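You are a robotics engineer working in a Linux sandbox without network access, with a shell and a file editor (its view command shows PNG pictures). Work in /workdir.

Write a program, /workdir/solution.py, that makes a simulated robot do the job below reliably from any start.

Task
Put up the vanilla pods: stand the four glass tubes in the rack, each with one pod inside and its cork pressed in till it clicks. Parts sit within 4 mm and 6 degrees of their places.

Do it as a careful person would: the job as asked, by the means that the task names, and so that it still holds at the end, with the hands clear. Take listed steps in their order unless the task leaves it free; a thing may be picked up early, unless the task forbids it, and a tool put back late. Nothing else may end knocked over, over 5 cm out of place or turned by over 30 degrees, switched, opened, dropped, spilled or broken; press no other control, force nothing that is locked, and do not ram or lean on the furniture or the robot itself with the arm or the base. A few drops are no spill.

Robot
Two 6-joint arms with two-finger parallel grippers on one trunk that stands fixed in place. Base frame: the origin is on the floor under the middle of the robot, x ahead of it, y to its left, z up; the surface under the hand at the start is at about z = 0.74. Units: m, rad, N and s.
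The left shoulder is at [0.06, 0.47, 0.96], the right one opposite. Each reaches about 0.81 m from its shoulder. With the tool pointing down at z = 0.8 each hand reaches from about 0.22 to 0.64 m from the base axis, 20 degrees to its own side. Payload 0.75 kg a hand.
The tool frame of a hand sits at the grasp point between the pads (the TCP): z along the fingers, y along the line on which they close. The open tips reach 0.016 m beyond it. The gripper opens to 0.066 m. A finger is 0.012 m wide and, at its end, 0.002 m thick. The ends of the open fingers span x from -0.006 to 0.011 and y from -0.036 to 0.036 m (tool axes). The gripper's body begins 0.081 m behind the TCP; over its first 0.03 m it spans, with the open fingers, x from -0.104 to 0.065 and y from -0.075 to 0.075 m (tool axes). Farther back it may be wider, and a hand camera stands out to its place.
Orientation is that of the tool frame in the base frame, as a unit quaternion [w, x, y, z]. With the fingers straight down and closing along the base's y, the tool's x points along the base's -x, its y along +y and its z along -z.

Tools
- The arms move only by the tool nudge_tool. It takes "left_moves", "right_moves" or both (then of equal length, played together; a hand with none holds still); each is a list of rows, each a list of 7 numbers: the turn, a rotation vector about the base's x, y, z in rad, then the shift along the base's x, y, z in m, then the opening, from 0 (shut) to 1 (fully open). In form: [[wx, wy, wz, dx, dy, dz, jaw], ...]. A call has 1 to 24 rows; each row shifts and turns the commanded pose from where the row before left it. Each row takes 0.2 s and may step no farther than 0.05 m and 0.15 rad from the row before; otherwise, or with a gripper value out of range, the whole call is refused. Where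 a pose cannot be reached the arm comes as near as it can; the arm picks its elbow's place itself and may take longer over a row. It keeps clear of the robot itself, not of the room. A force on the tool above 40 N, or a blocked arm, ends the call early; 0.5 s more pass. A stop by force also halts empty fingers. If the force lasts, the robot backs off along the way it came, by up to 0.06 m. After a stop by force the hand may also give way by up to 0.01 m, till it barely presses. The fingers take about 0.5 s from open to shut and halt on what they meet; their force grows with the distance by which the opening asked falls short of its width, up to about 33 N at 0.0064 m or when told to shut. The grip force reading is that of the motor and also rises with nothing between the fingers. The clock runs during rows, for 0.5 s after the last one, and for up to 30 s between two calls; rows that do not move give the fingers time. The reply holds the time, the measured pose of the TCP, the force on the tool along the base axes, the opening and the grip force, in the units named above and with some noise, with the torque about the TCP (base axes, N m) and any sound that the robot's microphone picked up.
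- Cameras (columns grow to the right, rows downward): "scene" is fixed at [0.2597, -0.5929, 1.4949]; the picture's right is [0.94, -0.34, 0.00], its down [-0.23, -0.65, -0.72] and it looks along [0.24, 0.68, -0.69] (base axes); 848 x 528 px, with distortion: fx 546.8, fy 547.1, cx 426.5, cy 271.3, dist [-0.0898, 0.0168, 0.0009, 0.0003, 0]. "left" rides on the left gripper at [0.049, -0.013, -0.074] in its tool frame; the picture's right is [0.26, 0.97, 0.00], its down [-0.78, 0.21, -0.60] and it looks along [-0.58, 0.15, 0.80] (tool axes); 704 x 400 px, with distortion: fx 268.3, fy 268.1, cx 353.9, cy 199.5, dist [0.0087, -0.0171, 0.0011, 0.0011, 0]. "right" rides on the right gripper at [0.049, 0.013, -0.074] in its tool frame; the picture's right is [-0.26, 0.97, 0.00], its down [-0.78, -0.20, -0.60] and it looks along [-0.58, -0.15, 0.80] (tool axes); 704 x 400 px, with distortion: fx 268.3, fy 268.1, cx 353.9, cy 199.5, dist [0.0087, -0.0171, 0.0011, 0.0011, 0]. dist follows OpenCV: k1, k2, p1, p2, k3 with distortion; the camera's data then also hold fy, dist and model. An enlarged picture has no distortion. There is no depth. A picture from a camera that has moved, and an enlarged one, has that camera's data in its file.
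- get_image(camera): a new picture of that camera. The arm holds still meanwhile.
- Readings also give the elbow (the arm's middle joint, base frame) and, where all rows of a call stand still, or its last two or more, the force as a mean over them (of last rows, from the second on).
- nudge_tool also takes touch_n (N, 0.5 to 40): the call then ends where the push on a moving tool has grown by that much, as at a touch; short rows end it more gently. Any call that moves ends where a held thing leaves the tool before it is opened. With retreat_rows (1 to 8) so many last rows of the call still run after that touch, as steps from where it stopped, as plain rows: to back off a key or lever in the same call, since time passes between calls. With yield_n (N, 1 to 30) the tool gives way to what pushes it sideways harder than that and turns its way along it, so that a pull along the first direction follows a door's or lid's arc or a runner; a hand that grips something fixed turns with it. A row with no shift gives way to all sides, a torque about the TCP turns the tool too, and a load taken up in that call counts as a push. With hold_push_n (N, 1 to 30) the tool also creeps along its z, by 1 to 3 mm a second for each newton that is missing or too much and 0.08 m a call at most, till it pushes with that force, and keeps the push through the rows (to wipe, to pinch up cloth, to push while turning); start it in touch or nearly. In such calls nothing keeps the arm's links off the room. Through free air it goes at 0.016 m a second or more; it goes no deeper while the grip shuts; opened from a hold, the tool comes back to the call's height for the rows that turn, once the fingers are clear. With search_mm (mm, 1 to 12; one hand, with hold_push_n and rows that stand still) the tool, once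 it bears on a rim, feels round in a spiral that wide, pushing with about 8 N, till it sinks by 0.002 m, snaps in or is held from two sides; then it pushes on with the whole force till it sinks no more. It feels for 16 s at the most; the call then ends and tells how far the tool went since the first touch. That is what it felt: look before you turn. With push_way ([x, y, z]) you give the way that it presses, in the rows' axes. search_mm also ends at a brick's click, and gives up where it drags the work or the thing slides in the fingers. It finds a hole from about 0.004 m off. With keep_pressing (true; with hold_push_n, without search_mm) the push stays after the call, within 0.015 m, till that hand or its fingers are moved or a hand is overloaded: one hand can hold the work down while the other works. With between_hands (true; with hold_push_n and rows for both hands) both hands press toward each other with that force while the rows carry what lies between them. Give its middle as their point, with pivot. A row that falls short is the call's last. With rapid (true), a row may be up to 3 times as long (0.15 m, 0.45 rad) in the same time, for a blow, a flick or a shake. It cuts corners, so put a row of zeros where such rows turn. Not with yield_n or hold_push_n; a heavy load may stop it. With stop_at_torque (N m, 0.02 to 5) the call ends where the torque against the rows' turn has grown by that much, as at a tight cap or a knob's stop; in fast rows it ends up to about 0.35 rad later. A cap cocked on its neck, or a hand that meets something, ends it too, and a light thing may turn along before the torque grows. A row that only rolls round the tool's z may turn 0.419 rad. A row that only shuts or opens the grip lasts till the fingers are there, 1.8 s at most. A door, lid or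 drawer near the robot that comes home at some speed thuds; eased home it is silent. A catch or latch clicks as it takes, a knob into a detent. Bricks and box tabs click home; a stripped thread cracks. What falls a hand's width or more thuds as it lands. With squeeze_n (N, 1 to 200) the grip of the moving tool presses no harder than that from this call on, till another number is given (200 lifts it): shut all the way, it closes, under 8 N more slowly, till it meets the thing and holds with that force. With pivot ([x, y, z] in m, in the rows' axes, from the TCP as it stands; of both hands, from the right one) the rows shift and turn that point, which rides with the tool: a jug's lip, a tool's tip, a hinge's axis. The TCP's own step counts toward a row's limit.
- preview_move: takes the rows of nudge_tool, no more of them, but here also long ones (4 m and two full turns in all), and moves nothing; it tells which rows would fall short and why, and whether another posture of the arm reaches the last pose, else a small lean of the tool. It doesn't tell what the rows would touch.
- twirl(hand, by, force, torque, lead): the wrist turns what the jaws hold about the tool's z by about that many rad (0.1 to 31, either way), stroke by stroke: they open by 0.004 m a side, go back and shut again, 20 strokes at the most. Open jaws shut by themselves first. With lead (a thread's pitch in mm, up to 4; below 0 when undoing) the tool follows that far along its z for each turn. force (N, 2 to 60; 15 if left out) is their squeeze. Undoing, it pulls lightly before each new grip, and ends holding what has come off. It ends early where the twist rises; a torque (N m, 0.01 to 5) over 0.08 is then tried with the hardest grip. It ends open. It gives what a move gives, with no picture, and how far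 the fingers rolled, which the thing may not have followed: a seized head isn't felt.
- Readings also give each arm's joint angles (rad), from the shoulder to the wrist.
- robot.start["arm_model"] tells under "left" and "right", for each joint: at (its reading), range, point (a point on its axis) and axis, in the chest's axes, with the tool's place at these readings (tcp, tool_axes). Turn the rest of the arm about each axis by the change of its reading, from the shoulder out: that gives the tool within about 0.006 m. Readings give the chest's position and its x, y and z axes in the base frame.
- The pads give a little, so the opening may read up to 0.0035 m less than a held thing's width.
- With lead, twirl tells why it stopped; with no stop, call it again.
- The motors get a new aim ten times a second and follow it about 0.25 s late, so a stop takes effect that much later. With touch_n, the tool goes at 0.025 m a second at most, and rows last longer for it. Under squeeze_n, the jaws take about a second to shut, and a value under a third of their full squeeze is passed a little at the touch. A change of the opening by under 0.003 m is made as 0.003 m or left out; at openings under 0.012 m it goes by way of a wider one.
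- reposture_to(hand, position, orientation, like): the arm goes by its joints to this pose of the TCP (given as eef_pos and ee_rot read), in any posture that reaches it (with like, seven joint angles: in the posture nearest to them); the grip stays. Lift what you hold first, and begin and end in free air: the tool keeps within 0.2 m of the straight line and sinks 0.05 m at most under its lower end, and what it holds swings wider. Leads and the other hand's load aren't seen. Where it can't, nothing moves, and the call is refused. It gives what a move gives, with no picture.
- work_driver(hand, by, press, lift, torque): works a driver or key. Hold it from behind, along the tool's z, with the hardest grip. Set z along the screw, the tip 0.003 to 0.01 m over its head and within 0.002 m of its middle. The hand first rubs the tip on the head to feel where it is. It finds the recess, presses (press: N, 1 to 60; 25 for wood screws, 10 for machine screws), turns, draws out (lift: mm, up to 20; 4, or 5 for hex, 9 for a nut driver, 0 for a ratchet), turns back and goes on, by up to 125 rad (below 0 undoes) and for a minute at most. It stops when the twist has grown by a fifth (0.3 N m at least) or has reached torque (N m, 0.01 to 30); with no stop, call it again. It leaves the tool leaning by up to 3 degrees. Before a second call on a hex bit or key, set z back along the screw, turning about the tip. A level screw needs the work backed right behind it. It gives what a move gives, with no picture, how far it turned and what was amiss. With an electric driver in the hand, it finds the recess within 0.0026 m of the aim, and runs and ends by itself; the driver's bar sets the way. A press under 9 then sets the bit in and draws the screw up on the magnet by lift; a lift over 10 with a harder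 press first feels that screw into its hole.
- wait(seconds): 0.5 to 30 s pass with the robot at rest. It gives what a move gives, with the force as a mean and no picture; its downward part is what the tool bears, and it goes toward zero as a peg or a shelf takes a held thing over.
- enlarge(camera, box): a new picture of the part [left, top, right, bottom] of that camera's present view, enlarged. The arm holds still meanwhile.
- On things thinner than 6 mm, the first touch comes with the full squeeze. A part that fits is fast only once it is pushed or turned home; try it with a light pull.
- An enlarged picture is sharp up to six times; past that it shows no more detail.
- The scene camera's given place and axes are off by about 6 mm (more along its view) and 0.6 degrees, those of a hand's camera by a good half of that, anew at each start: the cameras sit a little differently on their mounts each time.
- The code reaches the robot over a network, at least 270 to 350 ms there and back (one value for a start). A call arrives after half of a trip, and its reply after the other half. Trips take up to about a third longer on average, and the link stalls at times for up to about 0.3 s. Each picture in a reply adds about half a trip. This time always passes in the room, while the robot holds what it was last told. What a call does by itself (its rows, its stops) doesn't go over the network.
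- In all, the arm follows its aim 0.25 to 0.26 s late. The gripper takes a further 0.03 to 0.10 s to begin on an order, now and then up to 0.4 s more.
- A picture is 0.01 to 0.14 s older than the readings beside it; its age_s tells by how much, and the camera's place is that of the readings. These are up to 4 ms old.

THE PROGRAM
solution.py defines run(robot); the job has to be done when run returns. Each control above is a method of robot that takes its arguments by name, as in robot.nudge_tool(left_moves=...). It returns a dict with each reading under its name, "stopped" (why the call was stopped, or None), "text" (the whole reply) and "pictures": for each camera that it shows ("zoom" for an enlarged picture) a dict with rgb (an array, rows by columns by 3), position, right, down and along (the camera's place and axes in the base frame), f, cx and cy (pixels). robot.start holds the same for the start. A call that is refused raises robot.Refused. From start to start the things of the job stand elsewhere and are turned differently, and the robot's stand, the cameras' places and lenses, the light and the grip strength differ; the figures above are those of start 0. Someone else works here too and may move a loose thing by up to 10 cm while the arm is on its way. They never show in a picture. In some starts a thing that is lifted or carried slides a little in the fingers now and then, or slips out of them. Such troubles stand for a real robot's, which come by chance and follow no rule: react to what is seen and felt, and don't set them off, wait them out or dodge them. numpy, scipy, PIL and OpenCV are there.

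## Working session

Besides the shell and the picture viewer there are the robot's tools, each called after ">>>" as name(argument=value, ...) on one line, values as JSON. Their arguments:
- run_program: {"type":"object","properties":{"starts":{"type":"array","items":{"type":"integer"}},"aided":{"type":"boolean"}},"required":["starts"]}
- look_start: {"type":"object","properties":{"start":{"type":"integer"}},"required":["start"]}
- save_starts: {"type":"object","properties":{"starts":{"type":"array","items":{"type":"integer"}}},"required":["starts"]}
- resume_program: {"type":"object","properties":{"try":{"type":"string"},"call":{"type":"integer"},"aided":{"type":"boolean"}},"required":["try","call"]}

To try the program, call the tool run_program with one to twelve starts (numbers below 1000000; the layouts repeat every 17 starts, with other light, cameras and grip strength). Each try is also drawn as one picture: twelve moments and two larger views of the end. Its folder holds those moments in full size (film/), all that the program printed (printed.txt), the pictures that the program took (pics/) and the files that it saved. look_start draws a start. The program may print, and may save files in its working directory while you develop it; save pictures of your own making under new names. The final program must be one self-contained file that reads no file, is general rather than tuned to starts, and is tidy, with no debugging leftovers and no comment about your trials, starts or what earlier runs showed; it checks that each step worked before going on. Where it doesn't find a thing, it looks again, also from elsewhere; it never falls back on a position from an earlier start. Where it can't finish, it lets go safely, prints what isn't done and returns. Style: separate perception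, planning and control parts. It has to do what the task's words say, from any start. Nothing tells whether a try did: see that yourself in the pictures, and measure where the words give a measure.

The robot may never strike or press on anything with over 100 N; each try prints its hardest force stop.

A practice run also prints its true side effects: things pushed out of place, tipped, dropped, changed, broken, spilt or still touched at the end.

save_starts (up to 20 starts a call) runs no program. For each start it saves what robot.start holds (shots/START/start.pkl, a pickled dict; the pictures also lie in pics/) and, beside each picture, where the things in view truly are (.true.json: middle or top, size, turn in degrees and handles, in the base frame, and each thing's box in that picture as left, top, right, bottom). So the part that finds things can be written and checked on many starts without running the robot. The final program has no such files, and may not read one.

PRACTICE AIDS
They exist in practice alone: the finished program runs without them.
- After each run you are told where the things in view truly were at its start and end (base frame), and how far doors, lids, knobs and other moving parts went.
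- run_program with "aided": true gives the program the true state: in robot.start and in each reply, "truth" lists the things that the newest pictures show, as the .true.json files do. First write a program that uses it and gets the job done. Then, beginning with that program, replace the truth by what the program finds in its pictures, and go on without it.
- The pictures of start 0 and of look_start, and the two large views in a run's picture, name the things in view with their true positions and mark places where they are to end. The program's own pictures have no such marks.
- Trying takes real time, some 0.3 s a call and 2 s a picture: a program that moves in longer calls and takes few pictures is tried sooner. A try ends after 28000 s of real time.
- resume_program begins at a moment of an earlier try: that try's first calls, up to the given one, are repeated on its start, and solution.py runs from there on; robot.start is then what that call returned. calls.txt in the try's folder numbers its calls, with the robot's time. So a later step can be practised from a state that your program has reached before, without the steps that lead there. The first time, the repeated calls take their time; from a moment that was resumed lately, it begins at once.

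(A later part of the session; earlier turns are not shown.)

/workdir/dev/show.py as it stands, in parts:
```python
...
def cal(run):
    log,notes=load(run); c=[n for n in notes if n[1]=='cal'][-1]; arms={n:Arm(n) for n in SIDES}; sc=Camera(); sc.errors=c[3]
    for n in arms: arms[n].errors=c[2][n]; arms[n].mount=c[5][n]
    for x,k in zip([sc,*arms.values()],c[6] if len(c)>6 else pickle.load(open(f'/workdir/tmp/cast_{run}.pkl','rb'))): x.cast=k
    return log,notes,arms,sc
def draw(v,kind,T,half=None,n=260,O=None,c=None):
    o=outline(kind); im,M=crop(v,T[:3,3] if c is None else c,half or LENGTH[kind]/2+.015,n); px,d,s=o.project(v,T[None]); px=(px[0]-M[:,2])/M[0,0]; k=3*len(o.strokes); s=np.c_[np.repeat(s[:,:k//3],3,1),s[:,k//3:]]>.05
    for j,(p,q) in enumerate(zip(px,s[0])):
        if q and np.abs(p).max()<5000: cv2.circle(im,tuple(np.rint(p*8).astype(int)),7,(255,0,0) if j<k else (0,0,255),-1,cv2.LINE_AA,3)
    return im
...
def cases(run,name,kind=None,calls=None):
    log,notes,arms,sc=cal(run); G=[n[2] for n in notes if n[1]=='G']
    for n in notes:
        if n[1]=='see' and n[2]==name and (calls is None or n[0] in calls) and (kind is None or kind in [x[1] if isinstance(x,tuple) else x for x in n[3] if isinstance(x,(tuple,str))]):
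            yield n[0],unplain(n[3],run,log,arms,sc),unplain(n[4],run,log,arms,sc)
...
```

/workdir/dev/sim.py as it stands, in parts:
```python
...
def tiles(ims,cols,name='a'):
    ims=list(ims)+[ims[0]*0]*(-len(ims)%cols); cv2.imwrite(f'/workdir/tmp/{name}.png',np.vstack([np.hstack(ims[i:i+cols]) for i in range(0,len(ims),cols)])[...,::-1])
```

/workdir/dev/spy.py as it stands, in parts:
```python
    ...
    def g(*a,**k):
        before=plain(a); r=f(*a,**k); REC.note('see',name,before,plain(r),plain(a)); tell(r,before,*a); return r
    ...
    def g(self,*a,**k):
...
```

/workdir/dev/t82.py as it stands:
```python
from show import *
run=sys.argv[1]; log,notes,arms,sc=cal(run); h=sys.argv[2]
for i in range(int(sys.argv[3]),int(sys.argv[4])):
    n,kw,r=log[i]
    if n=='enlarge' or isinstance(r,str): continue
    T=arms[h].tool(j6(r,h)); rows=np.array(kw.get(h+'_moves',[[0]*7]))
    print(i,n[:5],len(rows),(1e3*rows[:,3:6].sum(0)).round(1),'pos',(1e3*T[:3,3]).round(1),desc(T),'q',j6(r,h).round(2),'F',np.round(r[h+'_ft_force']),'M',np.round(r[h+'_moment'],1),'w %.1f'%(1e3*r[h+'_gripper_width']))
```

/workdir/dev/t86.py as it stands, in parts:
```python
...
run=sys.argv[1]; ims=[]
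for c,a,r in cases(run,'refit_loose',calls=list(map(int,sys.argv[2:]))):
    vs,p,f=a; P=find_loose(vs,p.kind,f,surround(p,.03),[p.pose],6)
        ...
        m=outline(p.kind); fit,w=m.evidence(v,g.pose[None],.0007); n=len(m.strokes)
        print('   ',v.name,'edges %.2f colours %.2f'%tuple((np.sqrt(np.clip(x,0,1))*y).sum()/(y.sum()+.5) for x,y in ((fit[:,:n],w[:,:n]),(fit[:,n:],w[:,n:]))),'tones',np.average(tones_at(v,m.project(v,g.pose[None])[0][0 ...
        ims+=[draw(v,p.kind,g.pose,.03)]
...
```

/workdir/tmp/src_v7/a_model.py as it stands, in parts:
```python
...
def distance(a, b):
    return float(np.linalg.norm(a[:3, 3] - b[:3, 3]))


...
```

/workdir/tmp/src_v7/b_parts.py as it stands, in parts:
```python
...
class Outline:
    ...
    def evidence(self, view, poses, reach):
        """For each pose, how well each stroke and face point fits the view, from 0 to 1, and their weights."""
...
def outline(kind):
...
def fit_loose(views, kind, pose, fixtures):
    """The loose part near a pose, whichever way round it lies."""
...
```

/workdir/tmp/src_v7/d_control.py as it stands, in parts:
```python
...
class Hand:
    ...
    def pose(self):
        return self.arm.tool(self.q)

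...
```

View /workdir/tmp/a.png

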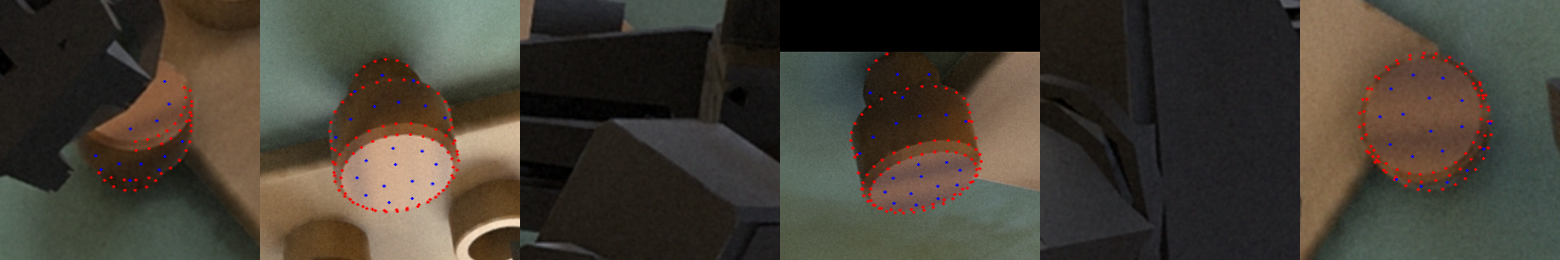

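```bash
cd /workdir/dev; cat > t87.py <<'EOF'
from show import *
import glob
ims=[]
for d in sorted(glob.glob('/workdir/runs/02[0-4]_*')+glob.glob('/workdir/runs/019_*')):
    run=os.path.basename(d)
    try: log,notes,arms,sc=cal(run)
    except Exception as e: continue
    calls=[n[0] for n in notes if n[1]=='see' and n[2]=='refit_loose' and n[4] is None]
    if not calls or not glob.glob(d+'/pics/*zoom.png'): continue
    for c,a,r in cases(run,'refit_loose',calls=calls):
        vs,p,f=a; g=fit_loose(vs,p.kind,p.pose,f); m=outline(p.kind); n=len(m.strokes)
        fit,w=(np.vstack(x) for x in zip(*[m.evidence(v,g.pose[None],.0007) for v in vs]))
        print(len(ims),run,c,p.kind,'was %.2f now %.2f moved %.0f'%(p.score,g.score,1e3*distance(p.pose,g.pose)),'edges %.2f colours %.2f'%tuple((np.sqrt(np.clip(x,0,1))*y).sum()/(y.sum()+.5) for x,y in ((fit[:,:n],w[:,:n]),(fit[:,n:],w[:,n:]))),flush=True)
        ims.append(cv2.putText(draw(vs[-1],p.kind,g.pose,n=170),str(len(ims)),(3,16),0,.6,(255,255,0),2))
tiles(ims,9)
EOF
time python t87.py
```

```text
0 019_start20 456 pod was 0.31 now 0.18 moved 1 edges 0.79 colours 0.16
1 019_start20 483 pod was 0.31 now 0.18 moved 1 edges 0.81 colours 0.16
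2 019_start29 412 pod was 0.48 now 0.25 moved 2 edges 0.80 colours 0.27
3 019_start29 435 pod was 0.48 now 0.14 moved 8 edges 0.70 colours 0.18
4 019_start34 437 pod was 0.38 now 0.12 moved 3 edges 0.65 colours 0.17
5 019_start34 495 pod was 0.36 now 0.27 moved 2 edges 0.70 colours 0.43
6 020_start42 455 pod was 0.30 now 0.21 moved 4 edges 0.75 colours 0.24
7 020_start42 476 pod was 0.26 now 0.01 moved 7 edges 0.71 colours 0.00
8 020_start42 500 pod was 0.39 now 0.06 moved 13 edges 0.77 colours 0.03
9 020_start42 528 pod was 0.39 now 0.29 moved 1 edges 0.83 colours 0.29
10 020_start43 727 pod was 0.30 now 0.14 moved 4 edges 0.79 colours 0.11
11 020_start43 756 pod was 0.34 now 0.11 moved 5 edges 0.79 colours 0.08
12 020_start51 643 cork was 0.34 now 0.34 moved 7 edges 0.66 colours 0.70
13 020_start51 675 cork was 0.42 now 0.28 moved 2 edges 0.58 colours 0.77
14 020_start51 703 cork was 0.50 now 0.00 moved 17 edges 0.24 colours 0.00
15 020_start51 809 cork was 0.13 now 0.53 moved 5 edges 0.84 colours 0.66
16 020_start51 832 cork was 0.07 now 0.28 moved 1 edges 0.56 colours 0.83
17 020_start51 953 cork was 0.05 now 0.20 moved 8 edges 0.50 colours 0.73
18 020_start51 1021 cork was 0.32 now 0.45 moved 10 edges 0.74 colours 0.77
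19 021_start35 237 tube was 0.37 now 0.24 moved 2 edges 0.58 colours 0.61
20 021_start35 510 pod was 0.36 now 0.26 moved 3 edges 0.67 colours 0.44
21 021_start35 559 pod was 0.22 now 0.27 moved 3 edges 0.69 colours 0.43
22 021_start42 589 pod was 0.30 now 0.19 moved 10 edges 0.76 colours 0.20
23 021_start42 649 pod was 0.35 now 0.18 moved 19 edges 0.58 colours 0.40
24 021_start42 712 pod was 0.18 now 0.21 moved 4 edges 0.71 colours 0.32
25 021_start42 795 cork was 0.30 now 0.17 moved 12 edges 0.47 colours 0.72
26 021_start43 528 pod was 0.40 now 0.10 moved 5 edges 0.80 colours 0.07
27 021_start43 588 pod was 0.30 now 0.21 moved 2 edges 0.74 colours 0.26
28 021_start43 649 pod was 0.23 now 0.12 moved 2 edges 0.77 colours 0.10
29 021_start43 687 pod was 0.18 now 0.14 moved 6 edges 0.78 colours 0.13
30 021_start43 773 cork was 0.30 now 0.28 moved 1 edges 0.87 colours 0.51
31 021_start47 553 pod was 0.31 now 0.13 moved 5 edges 0.77 colours 0.11
32 021_start47 616 pod was 0.19 now 0.18 moved 4 edges 0.80 colours 0.16
33 021_start47 677 pod was 0.11 now 0.19 moved 5 edges 0.78 colours 0.20
34 021_start47 736 pod was 0.30 now 0.12 moved 22 edges 0.53 colours 0.31
35 021_start52 285 tube was 0.52 now 0.01 moved 13 edges 0.27 colours 0.06
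36 021_start52 828 pod was 0.26 now 0.05 moved 3 edges 0.76 colours 0.05
37 022_start54 595 cork was 0.54 now 0.01 moved 22 edges 0.18 colours 0.08
38 022_start65 723 cork was 0.37 now 0.21 moved 9 edges 0.55 colours 0.58
39 023_start35 548 cork was 0.41 now 0.14 moved 2 edges 0.51 colours 0.38
40 023_start57 457 cork was 0.46 now 0.21 moved 3 edges 0.58 colours 0.52
41 024_start74 426 cork was 0.56 now 0.30 moved 1 edges 0.75 colours 0.41
42 024_start74 509 cork was 0.42 now 0.32 moved 1 edges 0.84 colours 0.32
real	0m31.723s
user	0m32.156s
sys	0m1.673s
```

View /workdir/tmp/a.png

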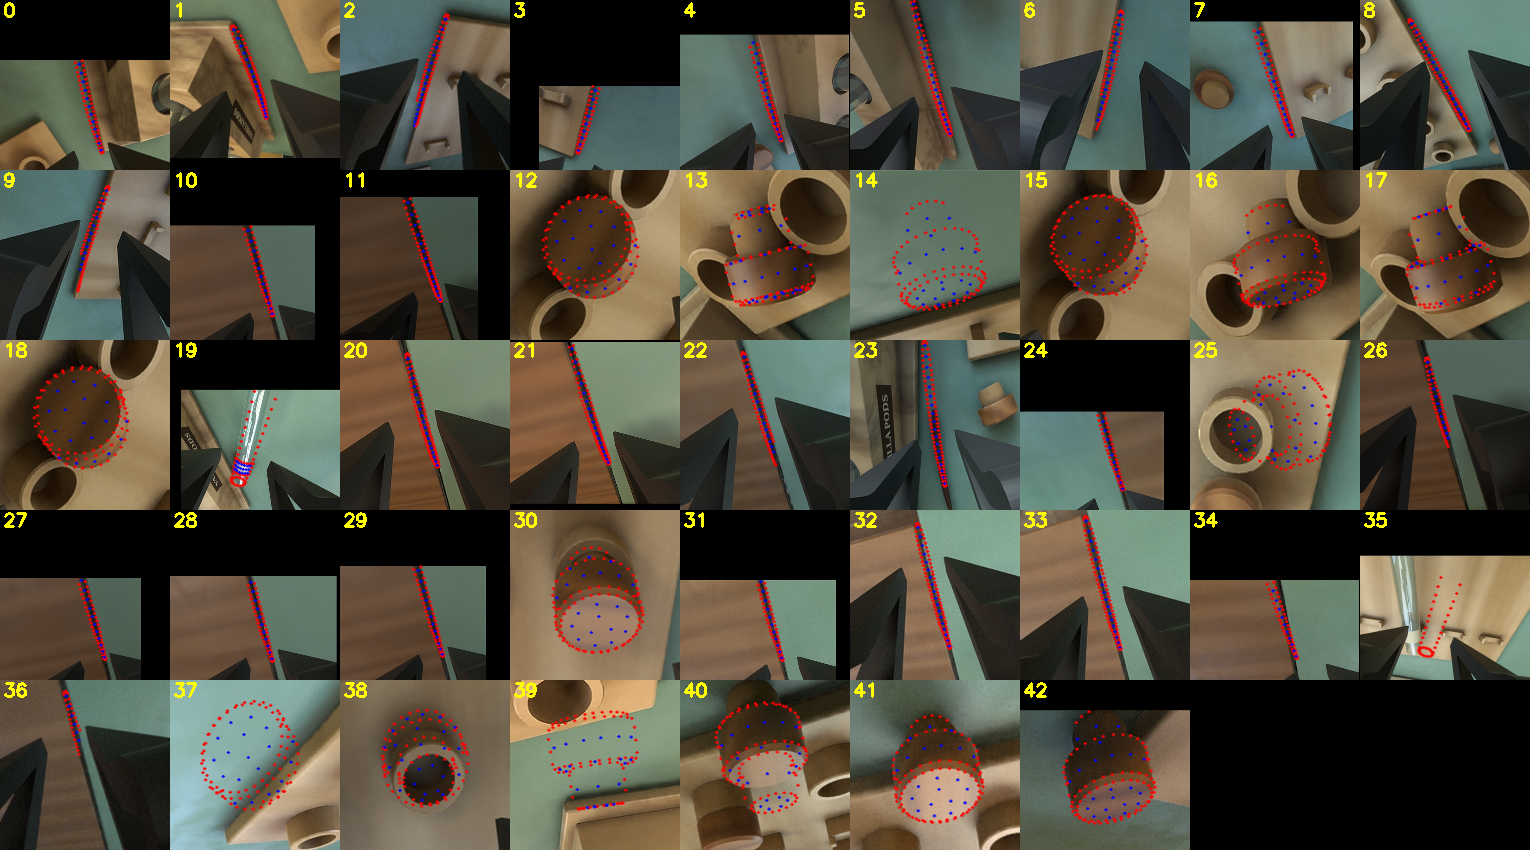

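```bash
cd /workdir/dev; python t82.py 024_start74 right 76 81 | cut -c1-200; python t82.py 024_start74 right 100 106 | cut -c1-200; echo;  grep -m1 -A3 draw_rack ../runs/024_start69/spy.txt; python t82.py 024_start69 right 74 84 | cut -c1-200; python - <<'EOF'
from show import *
log,notes,arms,sc=cal('024_start74'); print(np.array(log[79][1]['right_moves']).round(4)); print(log[79][2]['text'])
EOF
```

```text
76 nudge 4 [ 0.  -0.1  0.2] pos [514.   33.  791.9] lean  30 head   32 xup -0.5 ytilt   0 q [ 0.88  1.09  0.75 -0.2   0.81  0.44] F [-14. -16.  -0.] M [ 0.2 -0.2  0.1] w 66.0
77 nudge 4 [0. 0. 0.] pos [513.8  33.1 791.9] lean  30 head   32 xup -0.5 ytilt   0 q [ 0.88  1.09  0.75 -0.2   0.81  0.44] F [-4. -5.  0.] M [-0.2 -0.2 -0.1] w 59.8
78 nudge 6 [-11.9  -5.3   1.7] pos [506.7  27.9 792.1] lean  31 head   29 xup -0.5 ytilt  -0 q [ 0.9   1.04  0.86 -0.25  0.76  0.52] F [14. 14. -6.] M [0.7 0.4 0.6] w 60.0
79 nudge 6 [-15.1  -2.7  -1.1] pos [496.8  22.6 791.8] lean  30 head   27 xup -0.5 ytilt  -0 q [ 0.91  1.    0.93 -0.29  0.74  0.61] F [-17. -21.   2.] M [-0.1 -0.4 -0.2] w 60.0
80 repos 1 [0. 0. 0.] pos [497.   22.9 792.2] lean  30 head   27 xup -0.5 ytilt  -0 q [ 0.91  1.    0.93 -0.29  0.74  0.61] F [0. 0. 2.] M [-0.   0.1  0.1] w 59.8
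100 nudge 4 [0.4 0.5 1. ] pos [499.   23.5 794.1] lean  30 head   28 xup -0.5 ytilt  -0 q [ 0.9   1.01  0.9  -0.27  0.77  0.58] F [-0. -1.  0.] M [-0.3  0.1 -0.1] w 65.8
101 nudge 4 [ 0.  -0.4 -0.9] pos [500.1  23.2 794.6] lean  30 head   27 xup -0.5 ytilt  -0 q [ 0.9   1.01  0.9  -0.28  0.77  0.59] F [-12. -17.   3.] M [ 0.2 -0.2  0.1] w 65.8
102 nudge 4 [-0.8 -0.3 -0.8] pos [499.2  23.9 793.6] lean  30 head   28 xup -0.5 ytilt  -0 q [ 0.9   1.01  0.9  -0.27  0.76  0.58] F [7. 9. 1.] M [-0.2  0.2 -0. ] w 65.8
103 nudge 4 [-0.2 -0.5 -0.2] pos [498.4  22.3 792.3] lean  30 head   27 xup -0.5 ytilt  -0 q [ 0.9   1.01  0.91 -0.27  0.77  0.58] F [ -8. -10.   2.] M [ 0.2 -0.2  0.1] w 65.8
104 nudge 4 [0. 0. 0.] pos [498.4  22.3 792.2] lean  30 head   27 xup -0.5 ytilt  -0 q [ 0.9   1.01  0.9  -0.27  0.77  0.58] F [ -9. -10.   1.] M [-0.1 -0.4 -0.1] w 59.8
105 nudge 6 [-3.3 -7.8  1.8] pos [496.5  18.1 793. ] lean  31 head   30 xup -0.5 ytilt   0 q [ 0.9   0.97  0.99 -0.26  0.7   0.55] F [12. 16. -4.] M [-0.3 -0.4 -0.3] w 59.8

70 draw_rack t=160 cpu=38
74   rack [0.1 -0.2 1.1]
94 survey t=245 cpu=40
97   moved rack [0.007 0.001 0.044]
75 nudge 6 [  8.1   8.6 -24.6] pos [499.8  29.3 812.6] lean  39 head   39 xup -0.6 ytilt  -0 q [ 0.88  0.9   1.13 -0.29  0.47  0.44] F [-7. -8.  1.] M [ 0.1 -0.2  0.1] w 65.7
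76 nudge 4 [0.2 1.8 2.5] pos [500.3  33.1 817.9] lean  40 head   40 xup -0.6 ytilt   0 q [ 0.88  0.9   1.11 -0.26  0.48  0.42] F [-4. -3.  1.] M [-0.1  0.1  0. ] w 65.7
77 nudge 7 [  7.4   6.1 -25.7] pos [508.4  36.7 789.9] lean  40 head   39 xup -0.6 ytilt  -0 q [ 0.88  0.98  1.05 -0.3   0.46  0.45] F [ -7. -11.   1.] M [ 0.2 -0.2  0.1] w 65.7
78 nudge 4 [ 0.2  0.  -0.2] pos [508.1  38.4 792.6] lean  40 head   40 xup -0.6 ytilt   0 q [ 0.88  0.98  1.03 -0.27  0.47  0.43] F [-10. -11.   2.] M [ 0.1 -0.1  0. ] w 65.7
79 nudge 4 [0. 0. 0.] pos [507.9  38.5 792.5] lean  40 head   40 xup -0.6 ytilt   0 q [ 0.88  0.98  1.03 -0.27  0.47  0.43] F [-8. -6.  3.] M [-0.4 -0.3 -0.4] w 59.8
80 nudge 6 [-10.   -8.4   1.6] pos [500.7  32.5 791.7] lean  41 head   39 xup -0.7 ytilt  -0 q [ 0.89  0.95  1.13 -0.37  0.41  0.53] F [ 8.  7. -5.] M [0.9 0.1 0.7] w 59.8
81 nudge 6 [-11.1  -6.7  -0.9] pos [491.8  23.7 792.4] lean  41 head   37 xup -0.6 ytilt  -0 q [ 0.9   0.91  1.2  -0.46  0.39  0.65] F [ 8.  8. -5.] M [0.8 0.2 0.8] w 59.8
82 nudge 7 [-13.4  -3.7  -0.6] pos [481.7  17.8 792.2] lean  41 head   34 xup -0.7 ytilt  -0 q [ 0.92  0.88  1.27 -0.58  0.39  0.82] F [15. 17.  1.] M [-0.1  0.3  0.2] w 59.8
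83 nudge 7 [-15.4  -1.   -0.6] pos [470.7  12.  792.3] lean  40 head   31 xup -0.6 ytilt  -1 q [ 0.94  0.85  1.32 -0.71  0.41  1.  ] F [8. 7. 0.] M [ 0.4 -0.3  0.5] w 59.8
[[ 0.0069 -0.0121 -0.0022 -0.004   0.0018  0.0033  0.    ]
 [-0.0008  0.0055 -0.0194 -0.0059 -0.0014  0.0006  0.    ]
 [-0.0007  0.0049 -0.0191 -0.0058 -0.0016  0.0005  0.    ]
 [ 0.      0.      0.      0.      0.      0.      0.    ]
 [ 0.      0.      0.      0.      0.      0.      0.    ]
 [-0.0063  0.0063 -0.0023  0.0006 -0.0015 -0.0055  0.    ]]
t: 210.5
left_eef_pos: [0.259, 0.4712, 1.0457]
left_ee_rot: [0.19, 0.001, 0.982, 0.002]
left_ft_force: [0.1, -0.1, 0.6]
left_moment: [0.0, 0.0, -0.02]
left_gripper_width: 0.0
left_finger_force: 25.6
left_joint angles: [-0.003, -0.805, 0.0, 2.307, -0.003, 1.257, -0.005]
left_elbow: [-0.1148, 0.469, 1.211]
right_eef_pos: [0.4951, 0.0239, 0.7922]
right_ee_rot: [0.248, -0.224, 0.94, 0.07]
right_ft_force: [-16.9, -20.6, 2.4]
right_moment: [-0.06, -0.35, -0.2]
right_gripper_width: 0.06
right_finger_force: 32.8
right_joint angles: [0.908, 1.002, 0.0, 0.93, -0.288, 0.745, 0.606]
right_elbow: [0.2351, -0.246, 1.0711]
right joints allow a turn about the tool's z of: [2.443, -3.665]
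chest position: [0.0001, -0.0001, 0.9599]
chest axes: [[1.0, 0.0, 0.0], [0.0, 1.0, 0.0], [0.0, 0.0, 1.0]]
stops so far: 1, the hardest at 40 N
stopped in row 5 (right hand): the force on the tool passed its limit at 40 N (the readings are from after the stop); the commanded pose is now the measured one
```

```bash
cd /workdir; ls src dev | head -150; wc -l src/*.py; cat dev/build.sh
```

```text
dev:
aid.py
ba.py
brief.sh
build.sh
calib.py
cant.py
design.py
e1.py
e80.py
e81.py
e82.py
e83.py
e84.py
ed.py
exp1.py
exp2.py
exp3.py
exp4.py
kin.py
mkres.py
rec.py
res.py
show.py
sim.py
spy.py
t1.py
t10.py
t11.py
t12.py
t13.py
t14.py
t15.py
t16.py
t17.py
t18.py
t19.py
t2.py
t20.py
t21.py
t22.py
t23.py
t24.py
t25.py
t26.py
t27.py
t28.py
t29.py
t3.py
t30.py
t31.py
t32.py
t33.py
t34.py
t35.py
t36.py
t37.py
t38.py
t39.py
t4.py
t40.py
t41.py
t42.py
t43.py
t44.py
t45.py
t46.py
t47.py
t48.py
t49.py
t5.py
t50.py
t51.py
t52.py
t53.py
t54.py
t55.py
t56.py
t57.py
t58.py
t59.py
t6.py
t60.py
t61.py
t62.py
t63.py
t64.py
t65.py
t66.py
t67.py
t68.py
t69.py
t7.py
t70.py
t71.py
t72.py
t73.py
t74.py
t75.py
t76.py
t8.py
t80.py
t81.py
t82.py
t83.py
t84.py
t85.py
t86.py
t87.py
t9.py
trouble.py
truth.py
util.py
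x1.py
x2.py

src:
a_model.py
b_parts.py
b_see.py
c_plan.py
d_control.py
e_job.py
   284 src/a_model.py
   489 src/b_parts.py
   352 src/b_see.py
   562 src/c_plan.py
   216 src/d_control.py
   441 src/e_job.py
  2344 total
#!/bin/bash
cd /workdir/src; cat a_model.py b_see.py b_parts.py c_plan.py d_control.py $(ls e_job.py 2>/dev/null) > ../solution.py
for f in "$@"; do cat ../dev/$f.py >> ../solution.py; done
python -c "import ast;ast.parse(open('../solution.py').read())"; wc -l ../solution.py
```

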